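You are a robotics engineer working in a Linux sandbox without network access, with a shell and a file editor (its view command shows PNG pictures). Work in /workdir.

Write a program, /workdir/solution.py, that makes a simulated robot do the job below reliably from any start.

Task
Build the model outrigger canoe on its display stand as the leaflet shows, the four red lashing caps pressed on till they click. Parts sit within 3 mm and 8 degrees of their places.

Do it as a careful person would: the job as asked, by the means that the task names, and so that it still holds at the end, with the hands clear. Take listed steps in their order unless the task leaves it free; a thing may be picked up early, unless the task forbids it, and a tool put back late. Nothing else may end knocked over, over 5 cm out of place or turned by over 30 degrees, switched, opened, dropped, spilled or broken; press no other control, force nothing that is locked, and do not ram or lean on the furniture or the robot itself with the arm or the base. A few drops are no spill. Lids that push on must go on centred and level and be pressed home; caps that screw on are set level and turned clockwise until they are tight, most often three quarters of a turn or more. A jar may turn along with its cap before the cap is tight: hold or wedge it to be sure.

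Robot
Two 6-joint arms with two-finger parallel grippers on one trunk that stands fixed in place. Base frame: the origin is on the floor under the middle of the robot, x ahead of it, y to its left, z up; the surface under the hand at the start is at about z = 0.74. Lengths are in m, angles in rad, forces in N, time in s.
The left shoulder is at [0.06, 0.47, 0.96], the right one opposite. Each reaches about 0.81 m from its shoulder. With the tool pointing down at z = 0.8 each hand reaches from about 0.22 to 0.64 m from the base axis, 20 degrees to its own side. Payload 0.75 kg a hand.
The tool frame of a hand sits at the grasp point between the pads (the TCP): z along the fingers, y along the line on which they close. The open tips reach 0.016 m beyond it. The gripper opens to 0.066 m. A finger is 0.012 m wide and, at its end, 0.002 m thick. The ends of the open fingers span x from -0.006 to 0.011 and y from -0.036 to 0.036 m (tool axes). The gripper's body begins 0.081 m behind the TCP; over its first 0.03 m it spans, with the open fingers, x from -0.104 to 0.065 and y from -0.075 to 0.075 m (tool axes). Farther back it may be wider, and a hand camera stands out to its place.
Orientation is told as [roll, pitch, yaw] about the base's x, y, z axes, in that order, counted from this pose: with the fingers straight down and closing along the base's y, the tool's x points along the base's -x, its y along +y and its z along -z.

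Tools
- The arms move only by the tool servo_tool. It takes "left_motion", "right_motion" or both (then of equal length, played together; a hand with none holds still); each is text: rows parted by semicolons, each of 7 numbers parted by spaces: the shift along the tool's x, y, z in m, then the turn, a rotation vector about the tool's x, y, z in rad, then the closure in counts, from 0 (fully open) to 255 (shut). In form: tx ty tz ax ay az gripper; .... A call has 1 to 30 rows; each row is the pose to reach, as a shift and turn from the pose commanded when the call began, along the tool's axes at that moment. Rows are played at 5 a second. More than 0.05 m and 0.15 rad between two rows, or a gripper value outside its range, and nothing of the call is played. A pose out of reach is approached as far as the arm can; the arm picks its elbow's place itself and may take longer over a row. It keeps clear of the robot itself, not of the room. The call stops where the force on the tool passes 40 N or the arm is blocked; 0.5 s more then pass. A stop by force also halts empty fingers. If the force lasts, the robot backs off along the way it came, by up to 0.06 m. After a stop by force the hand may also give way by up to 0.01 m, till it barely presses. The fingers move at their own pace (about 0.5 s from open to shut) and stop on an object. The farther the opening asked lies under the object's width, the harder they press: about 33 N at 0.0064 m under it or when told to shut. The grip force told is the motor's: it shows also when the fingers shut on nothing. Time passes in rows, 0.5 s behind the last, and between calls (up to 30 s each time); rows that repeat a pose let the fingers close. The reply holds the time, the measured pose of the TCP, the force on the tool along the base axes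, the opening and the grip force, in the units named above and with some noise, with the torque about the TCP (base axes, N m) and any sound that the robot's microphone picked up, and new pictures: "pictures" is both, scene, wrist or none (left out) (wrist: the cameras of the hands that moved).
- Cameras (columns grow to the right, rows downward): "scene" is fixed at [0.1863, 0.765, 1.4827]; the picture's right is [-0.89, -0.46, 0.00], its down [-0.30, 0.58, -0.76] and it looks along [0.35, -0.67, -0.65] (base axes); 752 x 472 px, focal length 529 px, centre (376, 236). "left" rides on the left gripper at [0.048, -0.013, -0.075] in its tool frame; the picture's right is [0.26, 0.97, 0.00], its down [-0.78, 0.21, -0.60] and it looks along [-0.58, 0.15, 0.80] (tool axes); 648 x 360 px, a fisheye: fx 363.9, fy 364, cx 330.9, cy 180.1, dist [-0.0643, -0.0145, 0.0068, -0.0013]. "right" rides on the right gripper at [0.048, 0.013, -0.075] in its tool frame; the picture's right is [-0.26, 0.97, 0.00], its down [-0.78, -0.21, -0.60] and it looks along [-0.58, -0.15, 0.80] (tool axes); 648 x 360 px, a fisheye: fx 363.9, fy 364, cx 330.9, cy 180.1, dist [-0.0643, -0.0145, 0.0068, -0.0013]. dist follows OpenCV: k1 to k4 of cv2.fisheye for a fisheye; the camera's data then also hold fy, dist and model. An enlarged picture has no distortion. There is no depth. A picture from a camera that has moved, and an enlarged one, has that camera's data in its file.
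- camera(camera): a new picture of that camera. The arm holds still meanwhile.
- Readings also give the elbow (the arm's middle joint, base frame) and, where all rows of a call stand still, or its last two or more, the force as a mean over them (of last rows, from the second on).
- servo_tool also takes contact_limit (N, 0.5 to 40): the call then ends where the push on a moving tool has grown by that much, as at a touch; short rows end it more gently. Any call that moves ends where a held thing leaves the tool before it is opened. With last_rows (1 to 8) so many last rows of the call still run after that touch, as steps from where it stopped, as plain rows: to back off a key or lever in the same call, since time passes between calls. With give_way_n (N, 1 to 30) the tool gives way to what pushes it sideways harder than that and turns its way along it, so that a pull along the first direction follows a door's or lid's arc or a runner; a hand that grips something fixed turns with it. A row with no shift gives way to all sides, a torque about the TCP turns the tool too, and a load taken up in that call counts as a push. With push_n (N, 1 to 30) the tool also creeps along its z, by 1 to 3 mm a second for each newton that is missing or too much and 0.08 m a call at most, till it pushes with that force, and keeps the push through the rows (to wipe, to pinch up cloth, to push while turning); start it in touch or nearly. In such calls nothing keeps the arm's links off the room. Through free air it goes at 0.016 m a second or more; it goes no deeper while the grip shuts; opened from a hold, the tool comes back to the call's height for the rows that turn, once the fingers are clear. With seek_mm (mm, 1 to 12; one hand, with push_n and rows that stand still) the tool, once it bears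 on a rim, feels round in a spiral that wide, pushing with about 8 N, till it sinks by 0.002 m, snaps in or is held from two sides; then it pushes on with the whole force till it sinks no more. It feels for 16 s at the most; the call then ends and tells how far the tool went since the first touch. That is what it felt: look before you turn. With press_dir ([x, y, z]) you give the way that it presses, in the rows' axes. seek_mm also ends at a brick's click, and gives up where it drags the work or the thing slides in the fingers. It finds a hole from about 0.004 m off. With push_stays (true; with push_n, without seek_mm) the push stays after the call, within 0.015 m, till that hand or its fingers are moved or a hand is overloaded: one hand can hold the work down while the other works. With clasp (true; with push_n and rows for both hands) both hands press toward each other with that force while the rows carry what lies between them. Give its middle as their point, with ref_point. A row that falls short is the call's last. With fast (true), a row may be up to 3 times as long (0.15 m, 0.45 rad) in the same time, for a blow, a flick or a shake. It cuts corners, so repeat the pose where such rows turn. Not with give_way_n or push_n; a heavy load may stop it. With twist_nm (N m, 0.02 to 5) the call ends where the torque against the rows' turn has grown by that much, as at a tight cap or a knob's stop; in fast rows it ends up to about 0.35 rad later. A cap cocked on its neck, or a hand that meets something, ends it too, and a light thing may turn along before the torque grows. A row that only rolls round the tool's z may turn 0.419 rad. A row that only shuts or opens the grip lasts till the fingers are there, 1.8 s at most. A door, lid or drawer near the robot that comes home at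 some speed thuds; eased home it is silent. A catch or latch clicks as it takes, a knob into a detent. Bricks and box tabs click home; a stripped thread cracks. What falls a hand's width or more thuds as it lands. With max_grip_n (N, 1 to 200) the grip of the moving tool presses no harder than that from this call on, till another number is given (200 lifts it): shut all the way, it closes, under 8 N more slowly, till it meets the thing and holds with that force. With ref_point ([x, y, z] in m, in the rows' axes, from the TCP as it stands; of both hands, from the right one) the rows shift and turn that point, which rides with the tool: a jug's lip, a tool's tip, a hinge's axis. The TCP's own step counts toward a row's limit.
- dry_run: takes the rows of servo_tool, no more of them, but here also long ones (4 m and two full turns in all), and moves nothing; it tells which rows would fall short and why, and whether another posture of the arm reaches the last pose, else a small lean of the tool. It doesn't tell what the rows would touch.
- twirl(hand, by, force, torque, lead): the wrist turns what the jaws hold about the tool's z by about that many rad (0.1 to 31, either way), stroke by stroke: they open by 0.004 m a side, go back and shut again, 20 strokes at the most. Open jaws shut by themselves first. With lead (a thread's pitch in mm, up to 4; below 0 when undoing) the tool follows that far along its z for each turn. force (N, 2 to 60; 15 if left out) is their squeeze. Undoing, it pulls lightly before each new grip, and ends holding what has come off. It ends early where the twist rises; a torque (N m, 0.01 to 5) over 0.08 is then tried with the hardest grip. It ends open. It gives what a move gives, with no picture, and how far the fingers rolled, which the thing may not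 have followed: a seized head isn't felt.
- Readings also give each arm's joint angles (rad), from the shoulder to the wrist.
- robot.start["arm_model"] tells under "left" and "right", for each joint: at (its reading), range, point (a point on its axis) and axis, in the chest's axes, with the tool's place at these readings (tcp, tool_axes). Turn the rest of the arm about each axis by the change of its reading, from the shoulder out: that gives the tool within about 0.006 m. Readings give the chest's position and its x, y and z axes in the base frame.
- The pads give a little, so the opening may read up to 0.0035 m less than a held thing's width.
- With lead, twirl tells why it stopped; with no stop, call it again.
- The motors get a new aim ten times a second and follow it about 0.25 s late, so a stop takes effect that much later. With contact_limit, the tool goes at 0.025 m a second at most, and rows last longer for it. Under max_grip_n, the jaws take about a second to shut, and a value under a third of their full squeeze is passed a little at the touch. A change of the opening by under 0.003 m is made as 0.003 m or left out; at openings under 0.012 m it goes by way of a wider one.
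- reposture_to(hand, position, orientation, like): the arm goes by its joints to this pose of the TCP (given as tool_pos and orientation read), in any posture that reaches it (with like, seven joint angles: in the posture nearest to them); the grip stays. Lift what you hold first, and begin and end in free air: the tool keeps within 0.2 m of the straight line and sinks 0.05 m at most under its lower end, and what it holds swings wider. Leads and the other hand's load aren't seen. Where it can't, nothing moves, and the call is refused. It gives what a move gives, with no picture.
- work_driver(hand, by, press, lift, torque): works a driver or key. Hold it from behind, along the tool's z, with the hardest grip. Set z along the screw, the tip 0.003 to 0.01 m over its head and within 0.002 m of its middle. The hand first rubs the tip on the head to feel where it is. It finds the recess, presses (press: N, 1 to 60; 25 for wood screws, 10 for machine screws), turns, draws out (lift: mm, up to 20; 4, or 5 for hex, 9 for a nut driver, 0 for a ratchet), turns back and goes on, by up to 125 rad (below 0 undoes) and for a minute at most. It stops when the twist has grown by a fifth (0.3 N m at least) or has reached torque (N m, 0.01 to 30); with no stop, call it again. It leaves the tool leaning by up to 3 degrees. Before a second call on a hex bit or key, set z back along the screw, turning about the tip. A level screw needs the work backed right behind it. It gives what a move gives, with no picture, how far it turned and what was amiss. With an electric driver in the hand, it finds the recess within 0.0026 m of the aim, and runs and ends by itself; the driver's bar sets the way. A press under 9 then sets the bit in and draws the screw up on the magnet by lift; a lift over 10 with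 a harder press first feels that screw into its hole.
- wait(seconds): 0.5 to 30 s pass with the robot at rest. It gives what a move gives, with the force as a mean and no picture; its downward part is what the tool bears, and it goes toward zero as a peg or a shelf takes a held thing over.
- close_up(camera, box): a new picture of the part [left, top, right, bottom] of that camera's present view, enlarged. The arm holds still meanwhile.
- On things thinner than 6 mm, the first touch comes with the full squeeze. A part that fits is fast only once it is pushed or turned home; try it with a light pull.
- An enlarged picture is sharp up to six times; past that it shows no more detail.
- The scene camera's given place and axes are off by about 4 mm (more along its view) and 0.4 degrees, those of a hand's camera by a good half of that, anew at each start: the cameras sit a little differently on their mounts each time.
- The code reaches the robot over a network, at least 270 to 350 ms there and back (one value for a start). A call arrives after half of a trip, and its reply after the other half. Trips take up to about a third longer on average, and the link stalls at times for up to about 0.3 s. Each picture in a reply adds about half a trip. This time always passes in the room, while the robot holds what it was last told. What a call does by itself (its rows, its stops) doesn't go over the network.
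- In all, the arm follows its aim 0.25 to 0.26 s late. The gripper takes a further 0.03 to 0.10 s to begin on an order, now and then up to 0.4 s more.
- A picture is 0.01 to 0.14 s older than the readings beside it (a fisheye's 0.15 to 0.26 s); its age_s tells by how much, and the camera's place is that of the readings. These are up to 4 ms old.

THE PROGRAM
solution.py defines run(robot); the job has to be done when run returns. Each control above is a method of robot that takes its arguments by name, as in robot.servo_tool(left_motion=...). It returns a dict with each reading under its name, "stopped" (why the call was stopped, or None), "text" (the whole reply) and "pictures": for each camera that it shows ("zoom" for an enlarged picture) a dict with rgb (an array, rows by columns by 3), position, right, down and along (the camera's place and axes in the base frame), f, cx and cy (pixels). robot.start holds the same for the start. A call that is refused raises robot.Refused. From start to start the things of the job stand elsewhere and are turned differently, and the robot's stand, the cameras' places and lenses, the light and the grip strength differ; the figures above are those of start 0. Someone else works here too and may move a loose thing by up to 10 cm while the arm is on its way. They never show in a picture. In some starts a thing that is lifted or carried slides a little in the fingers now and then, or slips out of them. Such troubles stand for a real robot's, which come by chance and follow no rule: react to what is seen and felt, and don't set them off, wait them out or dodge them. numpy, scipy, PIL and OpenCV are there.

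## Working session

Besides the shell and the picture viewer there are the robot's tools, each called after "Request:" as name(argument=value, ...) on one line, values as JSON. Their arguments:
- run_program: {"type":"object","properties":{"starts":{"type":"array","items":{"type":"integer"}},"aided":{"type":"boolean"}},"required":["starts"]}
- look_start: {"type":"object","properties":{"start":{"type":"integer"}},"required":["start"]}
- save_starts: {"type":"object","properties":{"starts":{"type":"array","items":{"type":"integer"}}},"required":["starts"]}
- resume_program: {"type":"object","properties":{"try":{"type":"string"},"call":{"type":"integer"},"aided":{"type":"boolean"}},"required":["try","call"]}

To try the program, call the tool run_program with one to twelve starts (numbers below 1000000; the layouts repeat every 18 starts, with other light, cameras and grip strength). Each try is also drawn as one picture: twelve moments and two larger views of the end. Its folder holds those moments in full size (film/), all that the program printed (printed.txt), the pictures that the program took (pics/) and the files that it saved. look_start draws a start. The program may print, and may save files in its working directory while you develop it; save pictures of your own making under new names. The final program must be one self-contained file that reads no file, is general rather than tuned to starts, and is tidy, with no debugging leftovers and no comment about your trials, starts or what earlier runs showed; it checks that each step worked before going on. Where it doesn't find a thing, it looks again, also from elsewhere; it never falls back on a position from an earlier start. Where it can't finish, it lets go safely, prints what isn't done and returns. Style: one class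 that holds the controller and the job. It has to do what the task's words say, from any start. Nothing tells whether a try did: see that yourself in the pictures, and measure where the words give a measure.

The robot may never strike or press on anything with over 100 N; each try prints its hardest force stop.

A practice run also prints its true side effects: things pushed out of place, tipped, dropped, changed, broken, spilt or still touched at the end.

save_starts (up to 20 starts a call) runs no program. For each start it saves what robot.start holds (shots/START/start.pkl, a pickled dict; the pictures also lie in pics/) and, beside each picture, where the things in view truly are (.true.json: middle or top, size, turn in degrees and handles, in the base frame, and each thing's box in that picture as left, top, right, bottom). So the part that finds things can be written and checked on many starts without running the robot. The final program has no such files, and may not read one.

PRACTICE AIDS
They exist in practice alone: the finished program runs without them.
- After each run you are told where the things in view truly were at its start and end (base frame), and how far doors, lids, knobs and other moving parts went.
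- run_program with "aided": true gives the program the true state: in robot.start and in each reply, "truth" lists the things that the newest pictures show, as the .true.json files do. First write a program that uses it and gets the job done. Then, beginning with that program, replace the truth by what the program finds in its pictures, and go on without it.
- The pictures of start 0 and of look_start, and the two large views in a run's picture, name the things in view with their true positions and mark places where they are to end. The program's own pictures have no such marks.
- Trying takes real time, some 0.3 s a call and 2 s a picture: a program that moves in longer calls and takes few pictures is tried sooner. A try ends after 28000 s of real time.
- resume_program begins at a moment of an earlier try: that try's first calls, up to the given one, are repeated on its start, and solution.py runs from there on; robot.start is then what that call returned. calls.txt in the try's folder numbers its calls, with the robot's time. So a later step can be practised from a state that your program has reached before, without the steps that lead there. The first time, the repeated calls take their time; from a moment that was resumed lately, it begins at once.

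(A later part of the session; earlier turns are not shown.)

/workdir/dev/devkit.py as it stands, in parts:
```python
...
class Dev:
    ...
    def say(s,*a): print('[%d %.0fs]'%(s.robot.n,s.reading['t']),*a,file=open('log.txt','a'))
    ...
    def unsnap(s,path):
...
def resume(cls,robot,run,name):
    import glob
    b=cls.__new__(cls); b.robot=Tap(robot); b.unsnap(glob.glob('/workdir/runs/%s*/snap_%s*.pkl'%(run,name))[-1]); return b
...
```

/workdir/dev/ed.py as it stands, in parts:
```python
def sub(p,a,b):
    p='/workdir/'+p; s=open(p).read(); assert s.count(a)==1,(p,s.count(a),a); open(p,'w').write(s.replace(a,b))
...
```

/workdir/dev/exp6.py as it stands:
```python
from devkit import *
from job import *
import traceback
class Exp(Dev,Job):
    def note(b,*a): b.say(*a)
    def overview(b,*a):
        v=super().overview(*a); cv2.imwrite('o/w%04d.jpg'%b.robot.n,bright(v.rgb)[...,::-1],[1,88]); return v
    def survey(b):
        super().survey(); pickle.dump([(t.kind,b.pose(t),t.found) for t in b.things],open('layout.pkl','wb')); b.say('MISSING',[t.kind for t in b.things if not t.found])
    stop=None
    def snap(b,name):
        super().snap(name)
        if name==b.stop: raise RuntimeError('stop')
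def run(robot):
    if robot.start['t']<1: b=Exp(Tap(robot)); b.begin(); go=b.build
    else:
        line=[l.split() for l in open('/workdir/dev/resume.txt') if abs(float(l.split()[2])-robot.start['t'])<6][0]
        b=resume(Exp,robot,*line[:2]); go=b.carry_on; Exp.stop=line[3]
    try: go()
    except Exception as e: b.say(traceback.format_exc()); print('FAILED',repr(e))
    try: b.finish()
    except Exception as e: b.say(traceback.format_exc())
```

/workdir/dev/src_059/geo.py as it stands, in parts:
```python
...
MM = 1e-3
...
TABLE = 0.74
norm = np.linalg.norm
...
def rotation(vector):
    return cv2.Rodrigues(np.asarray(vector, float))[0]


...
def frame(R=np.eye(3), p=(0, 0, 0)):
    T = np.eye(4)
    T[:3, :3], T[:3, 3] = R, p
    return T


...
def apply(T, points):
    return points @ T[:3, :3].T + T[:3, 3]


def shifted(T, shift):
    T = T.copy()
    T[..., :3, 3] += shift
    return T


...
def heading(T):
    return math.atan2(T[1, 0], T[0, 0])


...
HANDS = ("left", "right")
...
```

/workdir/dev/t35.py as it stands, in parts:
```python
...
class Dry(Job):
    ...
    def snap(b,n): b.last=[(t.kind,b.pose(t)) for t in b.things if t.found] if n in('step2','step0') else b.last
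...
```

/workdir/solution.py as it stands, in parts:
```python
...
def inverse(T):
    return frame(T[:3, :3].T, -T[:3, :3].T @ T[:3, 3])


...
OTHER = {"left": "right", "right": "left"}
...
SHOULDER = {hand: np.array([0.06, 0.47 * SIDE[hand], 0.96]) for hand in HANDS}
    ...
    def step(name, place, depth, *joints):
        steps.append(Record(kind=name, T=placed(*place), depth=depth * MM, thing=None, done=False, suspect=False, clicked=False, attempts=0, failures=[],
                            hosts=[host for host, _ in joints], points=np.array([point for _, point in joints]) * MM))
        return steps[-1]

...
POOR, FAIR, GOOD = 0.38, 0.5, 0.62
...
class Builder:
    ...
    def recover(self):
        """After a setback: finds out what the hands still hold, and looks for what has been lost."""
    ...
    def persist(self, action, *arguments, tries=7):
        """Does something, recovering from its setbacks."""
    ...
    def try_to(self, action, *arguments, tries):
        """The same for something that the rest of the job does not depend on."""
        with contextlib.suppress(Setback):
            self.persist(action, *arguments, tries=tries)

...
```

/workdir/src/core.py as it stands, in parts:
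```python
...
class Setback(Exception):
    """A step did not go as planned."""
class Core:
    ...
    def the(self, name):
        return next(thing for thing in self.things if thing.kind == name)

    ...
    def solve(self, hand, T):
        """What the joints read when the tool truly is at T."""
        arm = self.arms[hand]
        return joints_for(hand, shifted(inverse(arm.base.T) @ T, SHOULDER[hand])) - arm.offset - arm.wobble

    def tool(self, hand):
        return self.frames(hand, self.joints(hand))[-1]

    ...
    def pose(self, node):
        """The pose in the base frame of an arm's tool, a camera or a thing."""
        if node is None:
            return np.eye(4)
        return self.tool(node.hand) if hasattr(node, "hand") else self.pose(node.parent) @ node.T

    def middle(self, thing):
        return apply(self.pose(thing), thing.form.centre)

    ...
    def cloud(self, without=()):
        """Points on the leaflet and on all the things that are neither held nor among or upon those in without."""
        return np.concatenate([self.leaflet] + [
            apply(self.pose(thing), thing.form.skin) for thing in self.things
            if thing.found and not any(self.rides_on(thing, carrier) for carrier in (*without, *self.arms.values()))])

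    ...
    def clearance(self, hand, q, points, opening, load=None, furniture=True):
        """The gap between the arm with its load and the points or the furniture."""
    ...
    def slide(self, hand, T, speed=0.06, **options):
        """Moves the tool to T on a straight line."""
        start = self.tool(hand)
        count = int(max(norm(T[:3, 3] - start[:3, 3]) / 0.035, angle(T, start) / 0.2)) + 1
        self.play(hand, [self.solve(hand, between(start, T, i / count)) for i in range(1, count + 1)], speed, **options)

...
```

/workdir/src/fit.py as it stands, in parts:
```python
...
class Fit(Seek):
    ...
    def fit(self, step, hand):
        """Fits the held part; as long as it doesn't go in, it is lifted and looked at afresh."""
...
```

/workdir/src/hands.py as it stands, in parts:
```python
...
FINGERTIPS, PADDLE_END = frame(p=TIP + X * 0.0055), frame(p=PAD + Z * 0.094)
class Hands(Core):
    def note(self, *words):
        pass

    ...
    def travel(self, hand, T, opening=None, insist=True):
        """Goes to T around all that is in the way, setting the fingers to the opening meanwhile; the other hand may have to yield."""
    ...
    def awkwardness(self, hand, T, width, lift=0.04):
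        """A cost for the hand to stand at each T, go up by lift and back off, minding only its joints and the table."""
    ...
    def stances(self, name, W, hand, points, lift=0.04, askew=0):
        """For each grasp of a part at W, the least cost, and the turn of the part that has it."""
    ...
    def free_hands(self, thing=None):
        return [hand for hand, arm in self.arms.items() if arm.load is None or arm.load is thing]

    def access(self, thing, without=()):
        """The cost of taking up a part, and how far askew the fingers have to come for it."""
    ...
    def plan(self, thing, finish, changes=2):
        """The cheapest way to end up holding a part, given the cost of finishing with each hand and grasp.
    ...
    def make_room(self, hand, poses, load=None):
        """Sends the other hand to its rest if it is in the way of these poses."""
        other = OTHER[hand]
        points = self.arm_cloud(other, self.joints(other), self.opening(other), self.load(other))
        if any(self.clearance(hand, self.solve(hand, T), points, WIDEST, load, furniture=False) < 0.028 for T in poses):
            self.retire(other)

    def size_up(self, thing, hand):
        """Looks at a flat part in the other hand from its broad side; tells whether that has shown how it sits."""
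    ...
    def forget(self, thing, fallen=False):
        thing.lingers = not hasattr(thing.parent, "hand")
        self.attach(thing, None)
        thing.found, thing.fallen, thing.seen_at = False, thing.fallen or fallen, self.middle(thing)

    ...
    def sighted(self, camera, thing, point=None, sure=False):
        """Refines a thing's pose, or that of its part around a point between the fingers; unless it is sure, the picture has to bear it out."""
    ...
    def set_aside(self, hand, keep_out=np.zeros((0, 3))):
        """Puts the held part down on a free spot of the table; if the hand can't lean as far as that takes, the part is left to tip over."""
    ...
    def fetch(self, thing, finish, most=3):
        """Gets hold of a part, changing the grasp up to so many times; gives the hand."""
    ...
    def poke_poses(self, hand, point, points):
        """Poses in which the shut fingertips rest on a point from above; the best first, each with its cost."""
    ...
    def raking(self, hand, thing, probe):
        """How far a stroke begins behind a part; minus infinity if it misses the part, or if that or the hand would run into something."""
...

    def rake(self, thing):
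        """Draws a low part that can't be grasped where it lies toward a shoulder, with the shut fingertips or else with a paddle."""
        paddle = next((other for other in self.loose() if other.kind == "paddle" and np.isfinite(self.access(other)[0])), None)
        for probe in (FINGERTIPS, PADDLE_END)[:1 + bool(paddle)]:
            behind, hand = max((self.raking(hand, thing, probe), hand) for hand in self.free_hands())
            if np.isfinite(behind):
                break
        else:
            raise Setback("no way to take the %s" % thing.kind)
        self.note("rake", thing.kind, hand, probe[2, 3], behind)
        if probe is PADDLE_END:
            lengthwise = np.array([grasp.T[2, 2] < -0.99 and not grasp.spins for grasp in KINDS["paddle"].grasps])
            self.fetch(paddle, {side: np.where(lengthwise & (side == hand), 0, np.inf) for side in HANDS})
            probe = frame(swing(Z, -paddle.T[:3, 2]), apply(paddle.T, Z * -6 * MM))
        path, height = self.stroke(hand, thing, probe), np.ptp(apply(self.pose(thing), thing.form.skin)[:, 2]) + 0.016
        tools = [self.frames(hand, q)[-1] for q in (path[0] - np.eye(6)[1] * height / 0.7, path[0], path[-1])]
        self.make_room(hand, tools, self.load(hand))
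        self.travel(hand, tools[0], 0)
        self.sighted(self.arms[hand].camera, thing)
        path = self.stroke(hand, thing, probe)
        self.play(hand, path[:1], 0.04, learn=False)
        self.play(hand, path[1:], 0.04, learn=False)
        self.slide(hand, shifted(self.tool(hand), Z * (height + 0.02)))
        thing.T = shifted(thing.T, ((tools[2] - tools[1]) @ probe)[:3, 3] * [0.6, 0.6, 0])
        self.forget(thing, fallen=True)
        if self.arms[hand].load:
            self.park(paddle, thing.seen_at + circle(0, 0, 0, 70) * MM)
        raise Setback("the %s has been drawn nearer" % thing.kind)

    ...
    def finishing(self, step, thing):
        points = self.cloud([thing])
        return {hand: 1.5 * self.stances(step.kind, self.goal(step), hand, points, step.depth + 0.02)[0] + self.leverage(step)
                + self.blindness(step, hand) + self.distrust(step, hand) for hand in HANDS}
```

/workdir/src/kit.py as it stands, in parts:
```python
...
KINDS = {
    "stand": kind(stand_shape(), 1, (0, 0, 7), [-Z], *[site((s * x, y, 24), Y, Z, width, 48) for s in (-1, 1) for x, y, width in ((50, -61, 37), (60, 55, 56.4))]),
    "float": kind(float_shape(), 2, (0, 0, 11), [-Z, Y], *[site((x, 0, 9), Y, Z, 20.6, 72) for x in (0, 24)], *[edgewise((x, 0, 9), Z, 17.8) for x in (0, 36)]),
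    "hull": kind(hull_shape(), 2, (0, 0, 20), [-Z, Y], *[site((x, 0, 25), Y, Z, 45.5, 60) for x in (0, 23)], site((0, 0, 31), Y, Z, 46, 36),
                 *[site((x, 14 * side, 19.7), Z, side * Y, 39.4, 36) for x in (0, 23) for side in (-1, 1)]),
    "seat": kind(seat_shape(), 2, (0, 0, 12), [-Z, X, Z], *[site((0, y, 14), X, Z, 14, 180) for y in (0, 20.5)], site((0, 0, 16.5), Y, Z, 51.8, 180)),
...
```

View /workdir/v/a.png

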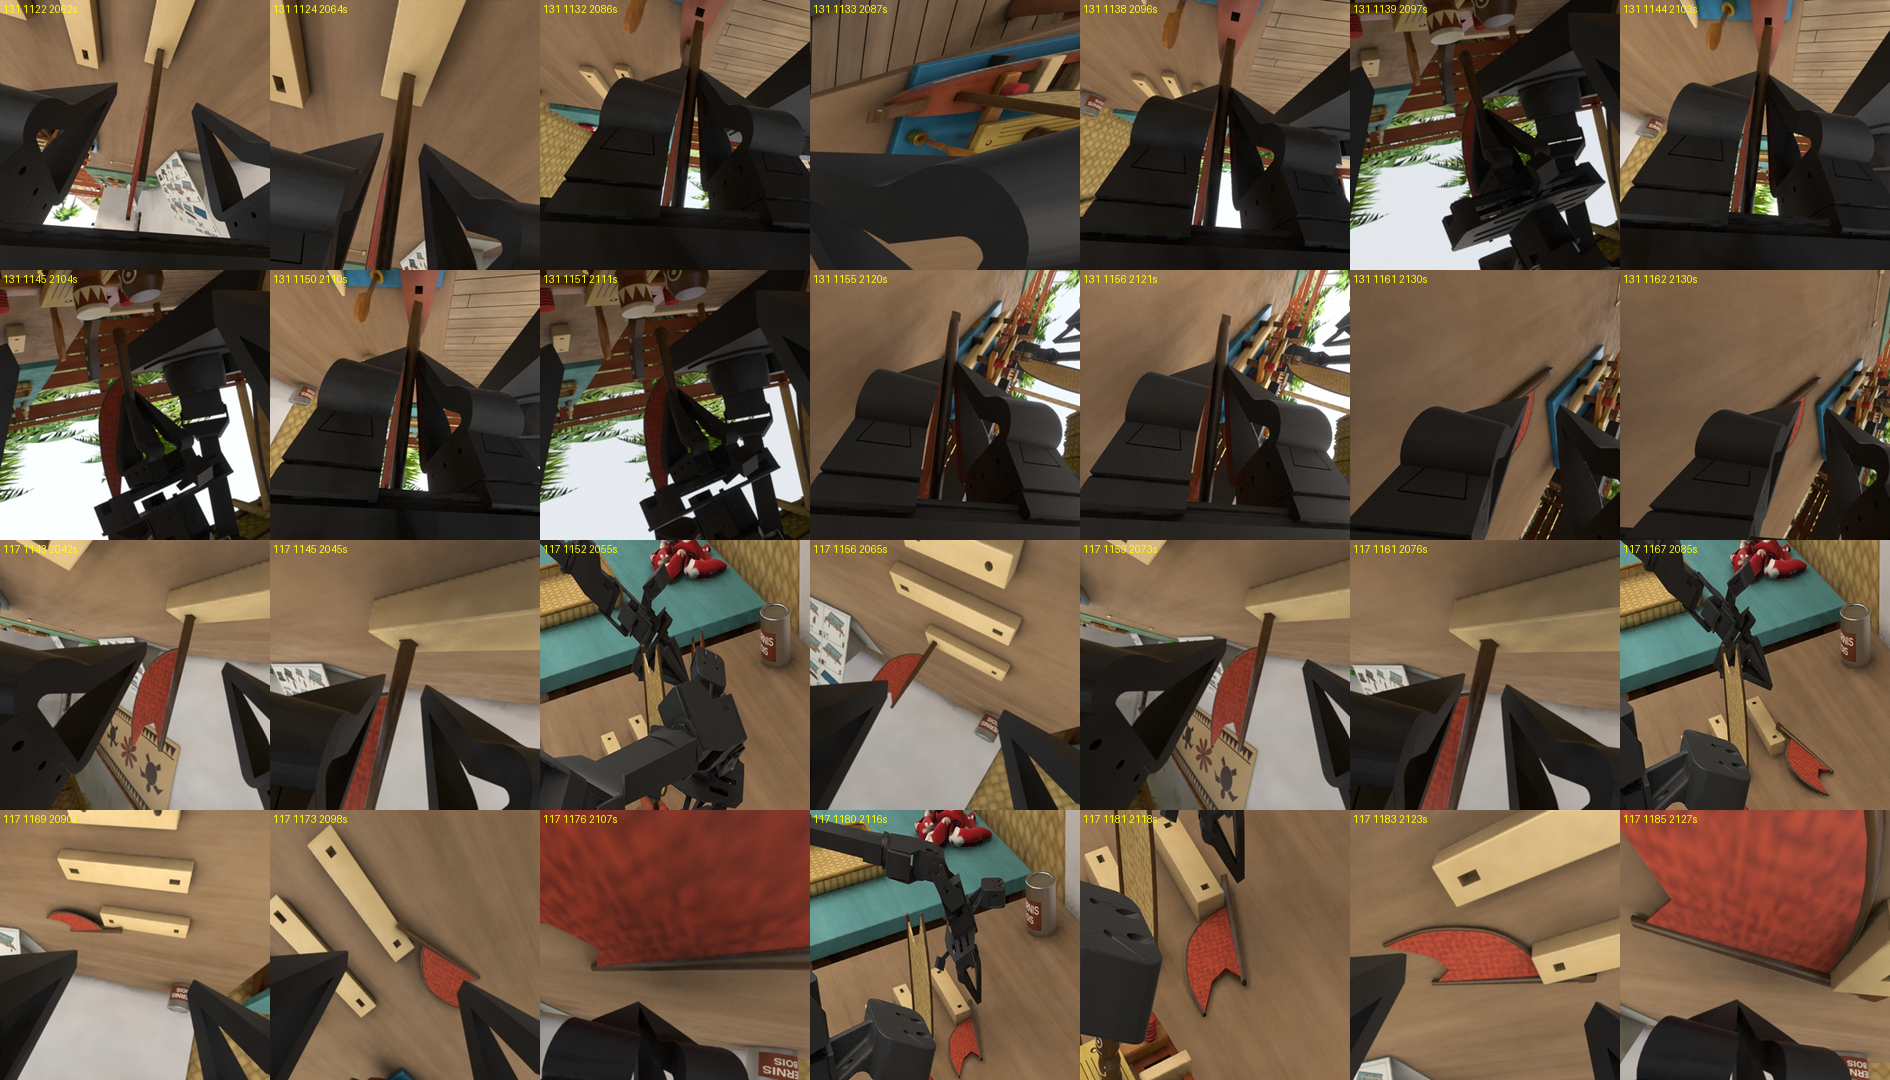

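```bash
cd /workdir; export OMP_NUM_THREADS=1 OPENBLAS_NUM_THREADS=1 PYTHONPATH=$PYTHONPATH:/workdir/dev:/workdir/src; python - <<'E'
from ed import *
sub('src/hands.py','''    def rake(self, thing):
''','''    def shoving(self, thing):
        """A hand, the pose in which its shut fingertips bear on a lying part, and a level move after which the part can be grasped."""
        W, points, (near, _, right, left) = self.pose(thing), self.cloud([thing]), self.table
        skin, weight = apply(W, thing.form.skin), apply(W, KINDS[thing.kind].weight_at)
        beneath = skin[np.argsort(norm((skin - weight)[:, :2], axis=1))[:6]]
        solid = cKDTree(points[points[:, 2] < skin[:, 2].max() + 0.008, :2])
        pokes = [(hand, T) for hand in self.free_hands()
                 for _, T in itertools.islice(self.poke_poses(hand, np.r_[beneath[:, :2].mean(0), beneath[:, 2].max()], points), 12)]
        options = []
        for turn, length in itertools.product(np.arange(16) * np.pi / 8, (0.035, 0.07, 0.11)):
            way = rotation(Z * turn) @ X * length
            gaps = [solid.query((skin[::3] + share * way)[:, :2])[0].min() for share in np.linspace(0, 1, 9)]
            if min(gaps) > min(gaps[0] - MM, 0.004) and (((skin + way)[:, :2] > [near, right]) & ((skin + way)[:, :2] < [np.inf, left])).all():
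                grasping = min(self.stances(thing.kind, shifted(W, way), hand, points)[0].min() for hand in self.free_hands())
                options.append((min(grasping, 6 + 10 * way[0]) + length / 0.15 - min(gaps[-1], 0.04) / 0.02, turn, way))
        for _, _, way in sorted(options, key=lambda option: option[0]):
            for hand, T in pokes:
                if np.isfinite(self.awkwardness(hand, shifted(T, way)[None], 0)[0]) and all(
                        self.clearance(hand, self.solve(hand, shifted(T, share * way + Z * 0.012)), points, 0) > 8 * MM for share in (0.5, 1)):
                    return hand, T, way
        raise Setback("no way to take the %s" % thing.kind)

    def shove(self, thing):
        """Slides a lying part clear of what keeps the fingers from it."""
        hand, T, way = self.shoving(thing)
        self.note("shove", thing.kind, hand, way)
        before = self.middle(thing)
        self.make_room(hand, [shifted(T, Z * 0.04), T, shifted(T, way)])
        self.travel(hand, shifted(T, Z * 0.03), 0)
        self.sighted(self.arms[hand].camera, thing)
        T = shifted(T, self.middle(thing) - before - Z * 6 * MM)
        self.slide(hand, T, 0.04, learn=False)
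        self.slide(hand, shifted(T, way), 0.04, learn=False)
        self.slide(hand, shifted(self.tool(hand), Z * 0.04))
        thing.T = shifted(thing.T, way)
        self.forget(thing, fallen=True)
        raise Setback("the %s has been pushed clear" % thing.kind)

    def rake(self, thing):
''')
sub('src/hands.py','''                break
        else:
            raise Setback("no way to take the %s" % thing.kind)
        self.note("rake"''','''                break
        else:
            return self.shove(thing)
        self.note("rake"''')
E
sed -n 66,112p src/fit.py | cut -c1-190; ls runs/059_start108/snap_step19* runs/059_start11[45]/snap_step19* runs/059_start109/snap_step19*
cat > dev/t23.py <<'E'
from exp6 import *
import glob,sys
np.set_printoptions(precision=3,suppress=True,linewidth=200)
class R:
    n=0
    start={}
def load(run,name):
    b=Exp.__new__(Exp); b.robot=R(); b.unsnap(glob.glob('/workdir/runs/%s*/snap_%s*.pkl'%(run,name))[-1]); b.say=lambda *a: print(*a); return b
b=load('059_start108','step19_'); f=b.the('small_sail'); S=b.pose(b.the('stand')); Rk=b.pose(b.the('sail_rack')); print(S[:3,3],heading(S),Rk[:3,3],heading(Rk))
def lay(foot,yaw,k):
    T=frame(rotation(Z*yaw),[0,0,TABLE])@KINDS['small_sail'].rests[k]; d=T[:3,2]; T=frame(rotation(Z*(yaw-math.atan2(d[1],d[0]))))@T
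    f.T=shifted(T,np.r_[np.array(foot)-T[:2,3],0])
for foot,yaw,k in (((Rk[0,3]+0.027,Rk[1,3]-0.03),-1.5,0),((Rk[0,3]+0.027,Rk[1,3]-0.03),-1.5,1),((S[0,3]+0.1,S[1,3]+0.1),0.9,0),((S[0,3]+0.105,S[1,3]+0.05),1.2,1),((0.7,0.25),-1.2,1),((0.55,0.0),0.3,0)):
    lay(foot,yaw,k); t=time.time(); a=b.access(f); print(foot,yaw,'access',a,[b.raking(h,f,FINGERTIPS) for h in HANDS])
    if np.isinf(a[0]):
        try:
            h,T,way=b.shoving(f); f.T=shifted(f.T,way); print('   ',h,T[:3,2],way,b.access(f),round(time.time()-t,1))
        except Setback as e: print('   ',e); continue
    if yaw>0: s=b.steps[20]; c,h=b.plan(f,b.finishing(s,f),3); print('    plan',c,h.hand,h.grasp.point,h.change and h.change.taker and h.change.taker.point)
E
cd dev; timeout 100 python t23.py
```

```text
        return scores

    def stir(self, step, shift, turn):
        """Allows for the stand and the parts that hold this one having been nudged."""
        self.loosen(self.the("stand"), [0.7 * shift, 0.7 * shift, 0], [0, 0, 0.7 * turn])
        for host in step.hosts:
            self.loosen(host.thing, np.array([0.7, 0.7, 0.3]) * shift, np.array([0.3, 0.3, 0.7]) * turn)

    def hover_turn(self, step, hand):
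        """Chooses which way round a symmetric part goes in."""
        thing, points, width = step.thing, self.cloud(), self.arms[hand].grasp.width
        turns = KINDS[thing.kind].turns
        tools = self.goal(step) @ turns @ inverse(thing.T)
        costs = self.awkwardness(hand, tools, width, step.depth + 0.02) + [min(9, self.tightness(hand, T, width, points)) for T in tools]
        if costs.min() >= 9 and self.clearance(hand, self.solve(hand, tools[costs.argmin()]), points, width + 4 * MM) < 0 or np.isinf(costs.min()):
            self.set_aside(hand)
            raise Setback("the %s can't go in as it is held" % thing.kind)
        self.rename(thing, inverse(turns[costs.argmin()]))

    def present(self, step, hand, views):
        """Brings the held part over its place, and has the other hand's camera see it there from so many sides."""
        rays, good, shown = [], 0, np.nan
        for _ in range(3 + views):
            if not good:
                self.hover_turn(step, hand)
                self.carry(hand, shifted(self.goal(step), Z * (step.depth + 0.02)))
                self.loosen_grip(hand)
                self.stir(step, 0.4, 0.002)
            rays = [*[0.6 * ray for ray in rays], self.watch(step, hand, rays)]
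            scores = self.make_sure(step, hand, not good and step.thing.form.radius > LONG)
            if (scores[:, 1:] < POOR).all():
                self.stir(step, 5, 0.03)
                scores = self.make_sure(step, hand)
            if (scores[:, 1:] < POOR).all():
                self.doubt(step.hosts)
                self.lose(self.the("stand"), "the stand is not where it was")
            good = good + 1 if scores[1, 0] > FAIR and not (scores < POOR).any() and angle(self.tool(hand), self.above(step, 0)) < 0.15 else 0
            shown = np.fmax(shown, np.fmax(*scores[:, 1:]))
            if good == views:
                return
        if (shown < POOR).any():
            self.doubt(step.hosts)
            raise Setback("what is to hold the %s is not in its place" % step.kind)
        if not (scores[:, 0] > FAIR).any():
            self.set_aside(hand)
            raise Setback("the %s can't be made out in the hand" % step.kind)

runs/059_start108/snap_step19_1060.pkl
runs/059_start109/snap_step19_1081.pkl
runs/059_start114/snap_step19_1003.pkl
runs/059_start115/snap_step19_1026.pkl
[0.403 0.026 0.741] -1.541809485693359 [0.626 0.372 0.74 ] -1.5858749857758945
(np.float64(0.6528234806413282), np.float64(0.34184309809117586)) -1.5 access (inf, 0) [-inf, -inf]
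    left [ 0.495 -0.131 -0.859] [-0.   -0.11  0.  ] (inf, 0) 0.3
(np.float64(0.6528234806413282), np.float64(0.34184309809117586)) -1.5 access (inf, 0) [-inf, -inf]
    left [ 0.509 -0.125 -0.852] [0.035 0.    0.   ] (inf, 0) 0.3
(np.float64(0.5032303291489322), np.float64(0.12629145668849512)) 0.9 access (np.float64(1.0323010978752953), 0) [-inf, -inf]
    plan 4.420076344789361 left [0.    0.    0.037] [0.    0.    0.102]
(np.float64(0.5082303291489322), np.float64(0.0762914566884951)) 1.2 access (inf, 0) [-inf, -inf]
    left [ 0.072 -0.155 -0.985] [0.013 0.032 0.   ] (np.float64(0.7954816469730046), 0) 1.2
    plan 4.184587771376431 left [0.    0.    0.037] [0.    0.    0.137]
(0.7, 0.25) -1.2 access (inf, 0) [-inf, -inf]
    no way to take the small_sail
(0.55, 0.0) 0.3 access (inf, 0) [-inf, -inf]
    no way to take the small_sail
```

```bash
cd /workdir; export OMP_NUM_THREADS=1 OPENBLAS_NUM_THREADS=1 PYTHONPATH=$PYTHONPATH:/workdir/dev:/workdir/src; grep -n "failures" src/*.py | cut -c1-220; python - <<'E'
from ed import *
sub('src/hands.py','''(0.035, 0.07, 0.11)):''','''(0.035, 0.07, 0.11, 0.16)):''')
sub('src/hands.py','''                options.append((min(grasping, 6 + 10 * way[0]) + length / 0.15 - min(gaps[-1], 0.04) / 0.02, turn, way))
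''','''                reach = min(norm((weight + way - SHOULDER[hand])[:2]) for hand in HANDS)
                options.append((min(grasping, 30 * max(reach, 0.5)) + length / 0.2 - min(gaps[-1], 0.03) / 0.02, turn, way))
''')
sub('src/fit.py','''        if not (scores[:, 0] > FAIR).any():
            self.set_aside(hand)
''','''        if not (scores[:, 0] > FAIR).any():
            if self.arms[hand].grasp.spins and self.size_up(step.thing, OTHER[hand]):
                step.failures.append((hand, inverse(step.thing.T)))
            else:
                self.set_aside(hand)
''')
E
cat > dev/exp7.py <<'E'
from exp6 import *
def run(robot):
    b=resume(Exp,robot,'059_start111','step0_91')
    for t in b.things: vars(t).setdefault('taken_from',None)
    f=b.the('small_sail'); sp=KINDS['small_sail']
    try:
        up=np.array([abs(g.T[1,1])>0.99 and g.point[2]>0.06 for g in sp.grasps])
        h=b.fetch(f,{'left':np.where(up,0,np.inf),'right':np.full(len(up),np.inf)},0)
        b.slide(h,shifted(b.tool(h),Z*0.02))
        b.try_to(lambda: b.arms[h].load and b.set_aside(h),tries=2)
        b.recover(); b.say('LIES',b.pose(f).round(3).tolist(),b.access(f))
        for _ in range(1):
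            try: b.shove(f)
            except Setback as e: b.say('->',e,(b.middle(f)*1e3).round())
            b.recover(); b.say('LIES',(b.middle(f)*1e3).round(),b.access(f))
        h=b.persist(lambda: b.fetch(f,{s:np.where(up,0,np.inf) for s in HANDS}),tries=4); b.say('HELD',h)
    except Exception as e: b.say(traceback.format_exc())
E
cd dev; timeout 60 python t23.py; cd ..; printf "import sys; sys.path.insert(0,'/workdir/dev')\nfrom exp7 import run\n" > solution.py
```

```text
src/fit.py:270:        step.failures.append((hand, inverse(step.thing.T)))
src/hands.py:704:        return sum(3 * (norm(tools[..., :3, :] - T[:3], axis=(-2, -1)).min(1) < 0.6) for side, T in step.failures if side == hand)
src/kit.py:96:        steps.append(Record(kind=name, T=placed(*place), depth=depth * MM, thing=None, done=False, suspect=False, clicked=False, attempts=0, failures=[],
[0.403 0.026 0.741] -1.541809485693359 [0.626 0.372 0.74 ] -1.5858749857758945
(np.float64(0.6528234806413282), np.float64(0.34184309809117586)) -1.5 access (inf, 0) [-inf, -inf]
    left [ 0.495 -0.131 -0.859] [ 0.025 -0.025  0.   ] (inf, 0) 0.3
(np.float64(0.6528234806413282), np.float64(0.34184309809117586)) -1.5 access (inf, 0) [-inf, -inf]
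    left [ 0.509 -0.125 -0.852] [0.027 0.065 0.   ] (inf, 0) 0.3
(np.float64(0.5032303291489322), np.float64(0.12629145668849512)) 0.9 access (np.float64(1.0323010978752953), 0) [-inf, -inf]
    plan 4.420076344789361 left [0.    0.    0.037] [0.    0.    0.102]
(np.float64(0.5082303291489322), np.float64(0.0762914566884951)) 1.2 access (inf, 0) [-inf, -inf]
    left [ 0.072 -0.155 -0.985] [0.013 0.032 0.   ] (np.float64(0.7954816469730046), 0) 1.7
    plan 4.184587771376431 left [0.    0.    0.037] [0.    0.    0.137]
(0.7, 0.25) -1.2 access (inf, 0) [-inf, -inf]
    no way to take the small_sail
(0.55, 0.0) 0.3 access (inf, 0) [-inf, -inf]
    no way to take the small_sail
```

Request:
resume_program(try="059_start111", call=91)

```text
start 111: the program ran to its end; ended at 148 s after 0 calls; force stops 0; side effects: none; picture: runs/064_start111/film.png
truly, at the start (base frame, m): canoe display stand middle [0.577, 0.109, 0.758], turned -98.0 degrees; canoe hull middle [0.368, 0.1, 0.769], turned -90.0 degrees; outrigger float middle [0.432, 0.1, 0.769], turned -86.0 degrees; outrigger boom middle [0.534, -0.158, 0.749], turned -98.0 degrees; outrigger boom middle [0.657, -0.235, 0.749], turned -84.0 degrees; canoe seat middle [0.38, -0.253, 0.751], turned -76.0 degrees; canoe seat middle [0.395, -0.439, 0.751], turned 6.0 degrees; canoe seat middle [0.682, -0.152, 0.751], turned 67.0 degrees; bamboo platform middle [0.614, -0.37, 0.753], turned 33.0 degrees; tiki figure middle [0.38, 0.562, 0.764], turned -90.0 degrees; little drum middle [0.305, 0.268, 0.755], turned 92.0 degrees; carved prow middle [0.551, 0.402, 0.746], turned -114.0 degrees; tall stern post middle [0.51, 0.512, 0.791], turned -90.0 degrees; paddle middle [0.435, 0.5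, 0.799], turned -90.0 degrees; paddle middle [0.435, 0.42, 0.799], turned -90.0 degrees; large beige sail middle [0.61, 0.493, 0.873], turned -90.0 degrees
truly, at the end (base frame, m): canoe display stand middle [0.577, 0.109, 0.758], turned -98.0 degrees; canoe hull middle [0.368, 0.1, 0.769], turned -90.0 degrees; outrigger float middle [0.432, 0.1, 0.769], turned -86.0 degrees; outrigger boom middle [0.534, -0.158, 0.749], turned -98.0 degrees; outrigger boom middle [0.657, -0.235, 0.749], turned -84.0 degrees; canoe seat middle [0.38, -0.253, 0.751], turned -76.0 degrees; canoe seat middle [0.395, -0.439, 0.751], turned 6.0 degrees; canoe seat middle [0.682, -0.152, 0.751], turned 67.0 degrees; bamboo platform middle [0.614, -0.37, 0.753], turned 33.0 degrees; tiki figure middle [0.38, 0.562, 0.764], turned -90.0 degrees; little drum middle [0.305, 0.268, 0.755], turned 92.0 degrees; carved prow middle [0.551, 0.402, 0.746], turned -114.0 degrees; tall stern post middle [0.51, 0.512, 0.791], turned -90.0 degrees; paddle middle [0.435, 0.5, 0.799], turned -90.0 degrees; paddle middle [0.435, 0.42, 0.799], turned -90.0 degrees; large beige sail middle [0.61, 0.493, 0.873], turned -90.0 degrees
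```

```bash
cd /workdir; export OMP_NUM_THREADS=1 OPENBLAS_NUM_THREADS=1; python dev/build.py; cat runs/064_start111/log.txt | cut -c1-200 | head -80
```

```text
dups set() lines 3176 longest 182
[91 148s] park large_sail
[91 148s] Traceback (most recent call last):
  File "/workdir/dev/exp7.py", line 8, in run
    h=b.fetch(f,{'left':np.where(up,0,np.inf),'right':np.full(len(up),np.inf)},0)
  File "/workdir/src/hands.py", line 527, in fetch
    self.uncover(thing)
    ~~~~~~~~~~~~^^^^^^^
  File "/workdir/src/hands.py", line 680, in uncover
    self.park(min(group, key=lambda other: self.access(other)[0]), middle + circle(0, 0, 0, 70) * MM)
    ~~~~~~~~~^^^^^^^^^^^^^^^^^^^^^^^^^^^^^^^^^^^^^^^^^^^^^^^^^^^^^^^^^^^^^^^^^^^^^^^^^^^^^^^^^^^^^^^^
  File "/workdir/src/hands.py", line 699, in park
    self.set_aside(self.fetch(thing, self.parking(thing, keep_out)), keep_out)
                                     ~~~~~~~~~~~~^^^^^^^^^^^^^^^^^
  File "/workdir/src/hands.py", line 693, in parking
    raise Setback("no place to put the %s down" % thing.kind)
core.Setback: no place to put the large_sail down
```

```bash
cd /workdir; ls runs/062_start111/snap*; tail -3 runs/062_start111/calls.txt; grep "^203 " runs/062_start111/calls.txt; sed -i "s/resume(Exp,robot,'059_start111','step0_91')/resume(Exp,robot,'062_start111','step2_')/; s/small_sail/large_sail/g" dev/exp7.py; cp solution.py dev/solution_064.py; printf "import sys; sys.path.insert(0,'/workdir/dev')\nfrom exp7 import run\n" > solution.py
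```

```text
runs/062_start111/snap_step1_121.pkl
runs/062_start111/snap_step2_203.pkl
203 361.8 s close_up
204 366.1 s servo_tool
205 371.1 s servo_tool
203 361.8 s close_up
```

Request:
resume_program(try="062_start111", call=203)

```text
start 111: the program ran to its end; ended at 530 s after 66 calls; force stops 0; side effects: canoe mainsail is still touched; picture: runs/065_start111/film.png
truly, at the start (base frame, m): canoe display stand middle [0.577, 0.109, 0.758], turned -98.0 degrees; canoe hull middle [0.368, 0.1, 0.769], turned -90.0 degrees; outrigger float middle [0.432, 0.1, 0.769], turned -86.0 degrees; outrigger boom middle [0.534, -0.158, 0.749], turned -98.0 degrees; outrigger boom middle [0.657, -0.235, 0.749], turned -84.0 degrees; canoe seat middle [0.38, -0.253, 0.751], turned -76.0 degrees; canoe seat middle [0.395, -0.439, 0.751], turned 6.0 degrees; canoe seat middle [0.682, -0.152, 0.751], turned 67.0 degrees; bamboo platform middle [0.614, -0.37, 0.753], turned 33.0 degrees; tiki figure middle [0.38, 0.562, 0.764], turned -90.0 degrees; little drum middle [0.305, 0.268, 0.755], turned 92.0 degrees; carved prow middle [0.551, 0.402, 0.746], turned -114.0 degrees; tall stern post middle [0.51, 0.512, 0.791], turned -90.0 degrees; paddle middle [0.435, 0.5, 0.799], turned -90.0 degrees; paddle middle [0.435, 0.42, 0.799], turned -90.0 degrees; large beige sail middle [0.61, 0.493, 0.873], turned -90.0 degrees
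truly, at the end (base frame, m): canoe display stand middle [0.385, 0.038, 0.758], turned -88.0 degrees; canoe hull middle [0.44, 0.037, 0.796], turned -88.0 degrees; outrigger float middle [0.323, 0.036, 0.792], turned -87.0 degrees; outrigger boom middle [0.441, -0.405, 0.749], turned -142.0 degrees; outrigger boom middle [0.657, -0.235, 0.749], turned -84.0 degrees; canoe seat middle [0.38, -0.253, 0.751], turned -76.0 degrees; canoe seat middle [0.395, -0.439, 0.751], turned 6.0 degrees; canoe seat middle [0.682, -0.152, 0.751], turned 67.0 degrees; bamboo platform middle [0.614, -0.37, 0.753], turned 33.0 degrees; tiki figure middle [0.38, 0.562, 0.764], turned -90.0 degrees; little drum middle [0.305, 0.268, 0.755], turned 92.0 degrees; carved prow middle [0.551, 0.402, 0.746], turned -114.0 degrees; tall stern post middle [0.51, 0.512, 0.791], turned -90.0 degrees; paddle middle [0.435, 0.5, 0.799], turned -90.0 degrees; paddle middle [0.435, 0.42, 0.799], turned -90.0 degrees; large beige sail middle [0.249, 0.063, 1.046], turned -177.0 degrees
At 466 s: the large_sail has been drawn nearer
```

```bash
cd /workdir; cp dev/solution_064.py solution.py; cat runs/065_start111/log.txt | cut -c1-220 | head -80
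```

```text
[203 361s] plan 1.07 left [  0.   0. 195.] [-0.407  0.    -0.914] None
[206 372s]   sighted large_sail [0.557]
[208 375s]   sighted large_sail [0.511 0.847 0.784]
[213 384s] grip large_sail left 5.7 6.4
[218 402s]   sighted large_sail [0.63]
[223 410s]   sighted large_sail [0.772]
[223 410s] LIES [[0.963, -0.008, -0.269, 0.592], [0.269, -0.015, 0.963, -0.077], [-0.011, -1.0, -0.012, 0.746], [0.0, 0.0, 0.0, 1.0]] (inf, 0)
[223 410s] shove large_sail left [0.   0.16 0.  ]
[226 420s]   sighted large_sail [0.788]
[230 436s] -> the large_sail has been pushed clear [597. 220. 744.]
[230 436s] examine [615. 474. 852.] ['large_sail']
[233 442s] examine [576. 197. 748.] ['large_sail']
[234 442s]   try large_sail [0.817 0.857 0.891]
[235 442s] confirm scene large_sail [np.float64(0.7), np.float64(0.69)] [604. 111. 743.]
[237 453s] recheck large_sail True True
[237 453s] LIES [604. 111. 743.] (inf, 0)
[237 453s] rake large_sail left 0.016 0.07755304152146272
[239 458s]   sighted large_sail [0.803]
[242 466s] SETBACK Setback('the large_sail has been drawn nearer')
[242 466s] examine [615. 474. 852.] ['large_sail']
[243 466s]   try large_sail [0.861 0.672 0.875]
[244 466s] confirm scene large_sail [np.float64(0.66), np.float64(0.7)] [555. 142. 745.]
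[246 471s] recheck large_sail True True
[246 471s] plan 3.46 left [ 0.  0. 37.] [ 0.     0.866 -0.5  ] handover
[248 481s]   sighted large_sail [0.837]
[250 483s]   sighted large_sail [0.812 0.817 0.749]
[252 487s] grip large_sail left 9.5 10.3
[258 505s]   REGAIN large_sail [0.74 0.77] [0.74 0.79] [  0.5   0.9  -3.3   2.1 -14.7  -7.1]
[260 513s]   sighted large_sail [0.522]
[262 515s]   sighted large_sail [0.517 0.676 0.825]
[265 520s] grip large_sail right 5.6 6.4
[269 530s] plan 0.00 right [  0.   0. 195.] [-0.208  0.    -0.978] None
[269 530s] HELD right
```

```bash
cd /workdir; export OMP_NUM_THREADS=1 OPENBLAS_NUM_THREADS=1; sed -i 's/self.middle(thing) - before - Z \* 6 \* MM)/self.middle(thing) - before - Z * 8 * MM)/' src/hands.py; python dev/build.py && cp solution.py dev/solution_066.py && python -c "
import solution; print('ok')"; grep -c "note(\|snap(\|pickle\|/workdir" solution.py; grep -n "def shove" -A16 solution.py
```

```text
dups set() lines 3176 longest 182
ok
0
2028:    def shove(self, thing):
2029-        """Slides a lying part clear of what keeps the fingers from it."""
2030-        hand, T, way = self.shoving(thing)
2031-        before = self.middle(thing)
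2032-        self.make_room(hand, [shifted(T, Z * 0.04), T, shifted(T, way)])
2033-        self.travel(hand, shifted(T, Z * 0.03), 0)
2034-        self.sighted(self.arms[hand].camera, thing)
2035-        T = shifted(T, self.middle(thing) - before - Z * 8 * MM)
2036-        self.slide(hand, T, 0.04, learn=False)
2037-        self.slide(hand, shifted(T, way), 0.04, learn=False)
2038-        self.slide(hand, shifted(self.tool(hand), Z * 0.04))
2039-        thing.T = shifted(thing.T, way)
2040-        self.forget(thing, fallen=True)
2041-        raise Setback("the %s has been pushed clear" % thing.kind)
2042-
2043-    def rake(self, thing):
2044-        """Draws a low part that can't be grasped where it lies toward a shoulder, with the shut fingertips or else with a paddle."""
```

Request:
run_program(starts=[122,123,124,125])

```text
start 122: the program ran to its end; ended at 1995 s after 1160 calls; force stops 0; side effects: none; picture: runs/066_start122/film.png
truly, at the start (base frame, m): canoe display stand middle [0.532, 0.07, 0.758], turned -88.0 degrees; canoe hull middle [0.322, 0.091, 0.769], turned -88.0 degrees; outrigger float middle [0.4, 0.071, 0.769], turned -92.0 degrees; outrigger boom middle [0.602, -0.209, 0.749], turned 73.0 degrees; outrigger boom middle [0.377, -0.219, 0.749], turned -143.0 degrees; canoe seat middle [0.353, -0.438, 0.751], turned 21.0 degrees; canoe seat middle [0.379, -0.329, 0.751], turned -1.0 degrees; canoe seat middle [0.605, -0.462, 0.751], turned -143.0 degrees; bamboo platform middle [0.556, -0.34, 0.756], turned 13.0 degrees; tiki figure middle [0.674, 0.332, 0.764], turned -99.0 degrees; little drum middle [0.41, 0.261, 0.755], turned -27.0 degrees; carved prow middle [0.532, 0.574, 0.746], turned -29.0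 degrees; tall stern post middle [0.46, 0.462, 0.791], turned -90.0 degrees; paddle middle [0.385, 0.45, 0.799], turned -90.0 degrees; paddle middle [0.385, 0.37, 0.799], turned -90.0 degrees; large beige sail middle [0.56, 0.443, 0.873], turned -90.0 degrees
truly, at the end (base frame, m): canoe display stand middle [0.388, 0.011, 0.758], turned -89.0 degrees; canoe hull middle [0.442, 0.012, 0.791], turned -89.0 degrees; outrigger float middle [0.326, 0.009, 0.791], turned -88.0 degrees; outrigger boom middle [0.382, 0.095, 0.811], turned -88.0 degrees; outrigger boom middle [0.386, -0.074, 0.811], turned 91.0 degrees; canoe seat middle [0.441, 0.058, 0.799], turned -89.0 degrees; canoe seat middle [0.442, 0.012, 0.799], turned -89.0 degrees; canoe seat middle [0.443, -0.034, 0.799], turned -88.0 degrees; bamboo platform middle [0.385, 0.01, 0.821], turned 91.0 degrees; tiki figure middle [0.384, 0.045, 0.845], turned -88.0 degrees; little drum middle [0.386, -0.026, 0.836], turned 121.0 degrees; carved prow middle [0.438, 0.218, 0.809], turned -89.0 degrees; tall stern post middle [0.446, -0.18, 0.833], turned -89.0 degrees; paddle middle [0.379, 0.139, 0.809], turned -88.0 degrees; paddle middle [0.383, -0.12, 0.809], turned -87.0 degrees; large beige sail middle [0.44, 0.092, 0.915], turned -89.0 degrees
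The canoe is built.

start 123: the program ran to its end; ended at 1959 s after 1126 calls; force stops 0; side effects: none; picture: runs/066_start123/film.png
truly, at the start (base frame, m): canoe display stand middle [0.511, -0.008, 0.758], turned -91.0 degrees; canoe hull middle [0.303, -0.005, 0.769], turned 98.0 degrees; outrigger float middle [0.386, 0.0, 0.769], turned -90.0 degrees; outrigger boom middle [0.51, -0.221, 0.749], turned -88.0 degrees; outrigger boom middle [0.384, -0.52, 0.749], turned -92.0 degrees; canoe seat middle [0.653, -0.223, 0.751], turned 81.0 degrees; canoe seat middle [0.315, -0.338, 0.751], turned 176.0 degrees; canoe seat middle [0.309, -0.272, 0.751], turned 40.0 degrees; bamboo platform middle [0.579, -0.491, 0.749], turned -127.0 degrees; tiki figure middle [0.397, 0.438, 0.764], turned 91.0 degrees; little drum middle [0.676, 0.353, 0.755], turned 53.0 degrees; carved prow middle [0.655, 0.081, 0.746], turned -145.0 degrees; tall stern post middle [0.46, 0.412, 0.791], turned -90.0 degrees; paddle middle [0.385, 0.4, 0.799], turned -90.0 degrees; paddle middle [0.385, 0.32, 0.799], turned -90.0 degrees; large beige sail middle [0.56, 0.393, 0.873], turned -90.0 degrees
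truly, at the end (base frame, m): canoe display stand middle [0.39, 0.014, 0.758], turned -88.0 degrees; canoe hull middle [0.445, 0.015, 0.791], turned 92.0 degrees; outrigger float middle [0.328, 0.011, 0.791], turned -88.0 degrees; outrigger boom middle [0.384, 0.099, 0.811], turned 92.0 degrees; outrigger boom middle [0.39, -0.071, 0.811], turned -88.0 degrees; canoe seat middle [0.443, 0.061, 0.799], turned -88.0 degrees; canoe seat middle [0.446, -0.031, 0.799], turned 92.0 degrees; canoe seat middle [0.445, 0.015, 0.799], turned -88.0 degrees; bamboo platform middle [0.387, 0.014, 0.821], turned -88.0 degrees; tiki figure middle [0.385, 0.05, 0.845], turned -88.0 degrees; little drum middle [0.388, -0.021, 0.836], turned -50.0 degrees; carved prow middle [0.439, 0.221, 0.809], turned -88.0 degrees; tall stern post middle [0.452, -0.177, 0.833], turned -88.0 degrees; paddle middle [0.378, 0.143, 0.809], turned 91.0 degrees; paddle middle [0.389, -0.114, 0.809], turned 92.0 degrees; large beige sail middle [0.442, 0.095, 0.915], turned -88.0 degrees
At 1071 s: the tiki does not sit right
At 1304 s: the prow has been drawn nearer
The canoe is built.

start 124: the program ran to its end; ended at 2117 s after 1214 calls; force stops 0; side effects: none; picture: runs/066_start124/film.png
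truly, at the start (base frame, m): canoe display stand middle [0.514, -0.078, 0.758], turned -92.0 degrees; canoe hull middle [0.294, -0.11, 0.769], turned -91.0 degrees; outrigger float middle [0.36, -0.031, 0.769], turned -88.0 degrees; outrigger boom middle [0.427, -0.369, 0.749], turned 90.0 degrees; outrigger boom middle [0.523, -0.596, 0.749], turned 102.0 degrees; canoe seat middle [0.35, -0.469, 0.751], turned -93.0 degrees; canoe seat middle [0.565, -0.326, 0.751], turned -77.0 degrees; canoe seat middle [0.361, -0.26, 0.751], turned -18.0 degrees; bamboo platform middle [0.562, -0.502, 0.756], turned 1.0 degrees; tiki figure middle [0.302, 0.176, 0.764], turned 142.0 degrees; little drum middle [0.498, 0.346, 0.755], turned 58.0 degrees; carved prow middle [0.671, -0.157, 0.746], turned 87.0 degrees; tall stern post middle [0.46, 0.312, 0.791], turned -90.0 degrees; paddle middle [0.385, 0.3, 0.799], turned -90.0 degrees; paddle middle [0.385, 0.22, 0.799], turned -90.0 degrees; large beige sail middle [0.56, 0.293, 0.873], turned -90.0 degrees
truly, at the end (base frame, m): canoe display stand middle [0.389, -0.024, 0.758], turned -89.0 degrees; canoe hull middle [0.442, -0.023, 0.791], turned -89.0 degrees; outrigger float middle [0.327, -0.024, 0.791], turned -89.0 degrees; outrigger boom middle [0.383, 0.062, 0.811], turned -89.0 degrees; outrigger boom middle [0.385, -0.108, 0.811], turned 91.0 degrees; canoe seat middle [0.441, -0.023, 0.799], turned -89.0 degrees; canoe seat middle [0.442, -0.069, 0.799], turned 91.0 degrees; canoe seat middle [0.441, 0.024, 0.799], turned 91.0 degrees; bamboo platform middle [0.384, -0.023, 0.821], turned -89.0 degrees; tiki figure middle [0.384, 0.013, 0.845], turned -89.0 degrees; little drum middle [0.384, -0.06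, 0.836], turned 164.0 degrees; carved prow middle [0.439, 0.183, 0.809], turned -89.0 degrees; tall stern post middle [0.445, -0.215, 0.833], turned -89.0 degrees; paddle middle [0.382, 0.104, 0.809], turned 90.0 degrees; paddle middle [0.384, -0.15, 0.809], turned 91.0 degrees; large beige sail middle [0.44, 0.057, 0.915], turned -89.0 degrees
At 218 s: the right hand was stopped: stopped in row 5 (right hand): the held thing left the tool; the commanded pose is now the measured one
At 1328 s: the fingers did not close on the prow
The canoe is built.

start 125: the program ran to its end; ended at 1843 s after 1062 calls; force stops 0; side effects: none; picture: runs/066_start125/film.png
truly, at the start (base frame, m): canoe display stand middle [0.536, 0.084, 0.758], turned -95.0 degrees; canoe hull middle [0.312, 0.164, 0.769], turned -94.0 degrees; outrigger float middle [0.397, 0.128, 0.769], turned -91.0 degrees; outrigger boom middle [0.556, -0.21, 0.749], turned -83.0 degrees; outrigger boom middle [0.638, -0.336, 0.749], turned 47.0 degrees; canoe seat middle [0.628, -0.117, 0.751], turned -170.0 degrees; canoe seat middle [0.374, -0.229, 0.751], turned -59.0 degrees; canoe seat middle [0.396, -0.428, 0.751], turned 171.0 degrees; bamboo platform middle [0.508, -0.436, 0.751], turned 81.0 degrees; tiki figure middle [0.644, 0.429, 0.764], turned -146.0 degrees; little drum middle [0.507, 0.282, 0.755], turned -80.0 degrees; carved prow middle [0.293, 0.427, 0.746], turned -124.0 degrees; tall stern post middle [0.46, 0.462, 0.791], turned -90.0 degrees; paddle middle [0.385, 0.45, 0.799], turned -90.0 degrees; paddle middle [0.385, 0.37, 0.799], turned -90.0 degrees; large beige sail middle [0.56, 0.443, 0.873], turned -90.0 degrees
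truly, at the end (base frame, m): canoe display stand middle [0.394, 0.032, 0.758], turned -92.0 degrees; canoe hull middle [0.447, 0.03, 0.791], turned -92.0 degrees; outrigger float middle [0.332, 0.034, 0.791], turned -92.0 degrees; outrigger boom middle [0.387, -0.053, 0.811], turned -92.0 degrees; outrigger boom middle [0.392, 0.117, 0.811], turned -92.0 degrees; canoe seat middle [0.449, 0.076, 0.799], turned -92.0 degrees; canoe seat middle [0.446, -0.016, 0.799], turned 88.0 degrees; canoe seat middle [0.447, 0.03, 0.799], turned 88.0 degrees; bamboo platform middle [0.39, 0.032, 0.821], turned -92.0 degrees; tiki figure middle [0.392, 0.068, 0.845], turned -91.0 degrees; little drum middle [0.389, -0.004, 0.836], turned 108.0 degrees; carved prow middle [0.453, 0.236, 0.809], turned -92.0 degrees; tall stern post middle [0.441, -0.163, 0.833], turned -92.0 degrees; paddle middle [0.393, 0.16, 0.809], turned -91.0 degrees; paddle middle [0.383, -0.096, 0.809], turned -93.0 degrees; large beige sail middle [0.45, 0.11, 0.915], turned -92.0 degrees
At 1140 s: the drum is not where it was
The canoe is built.
```

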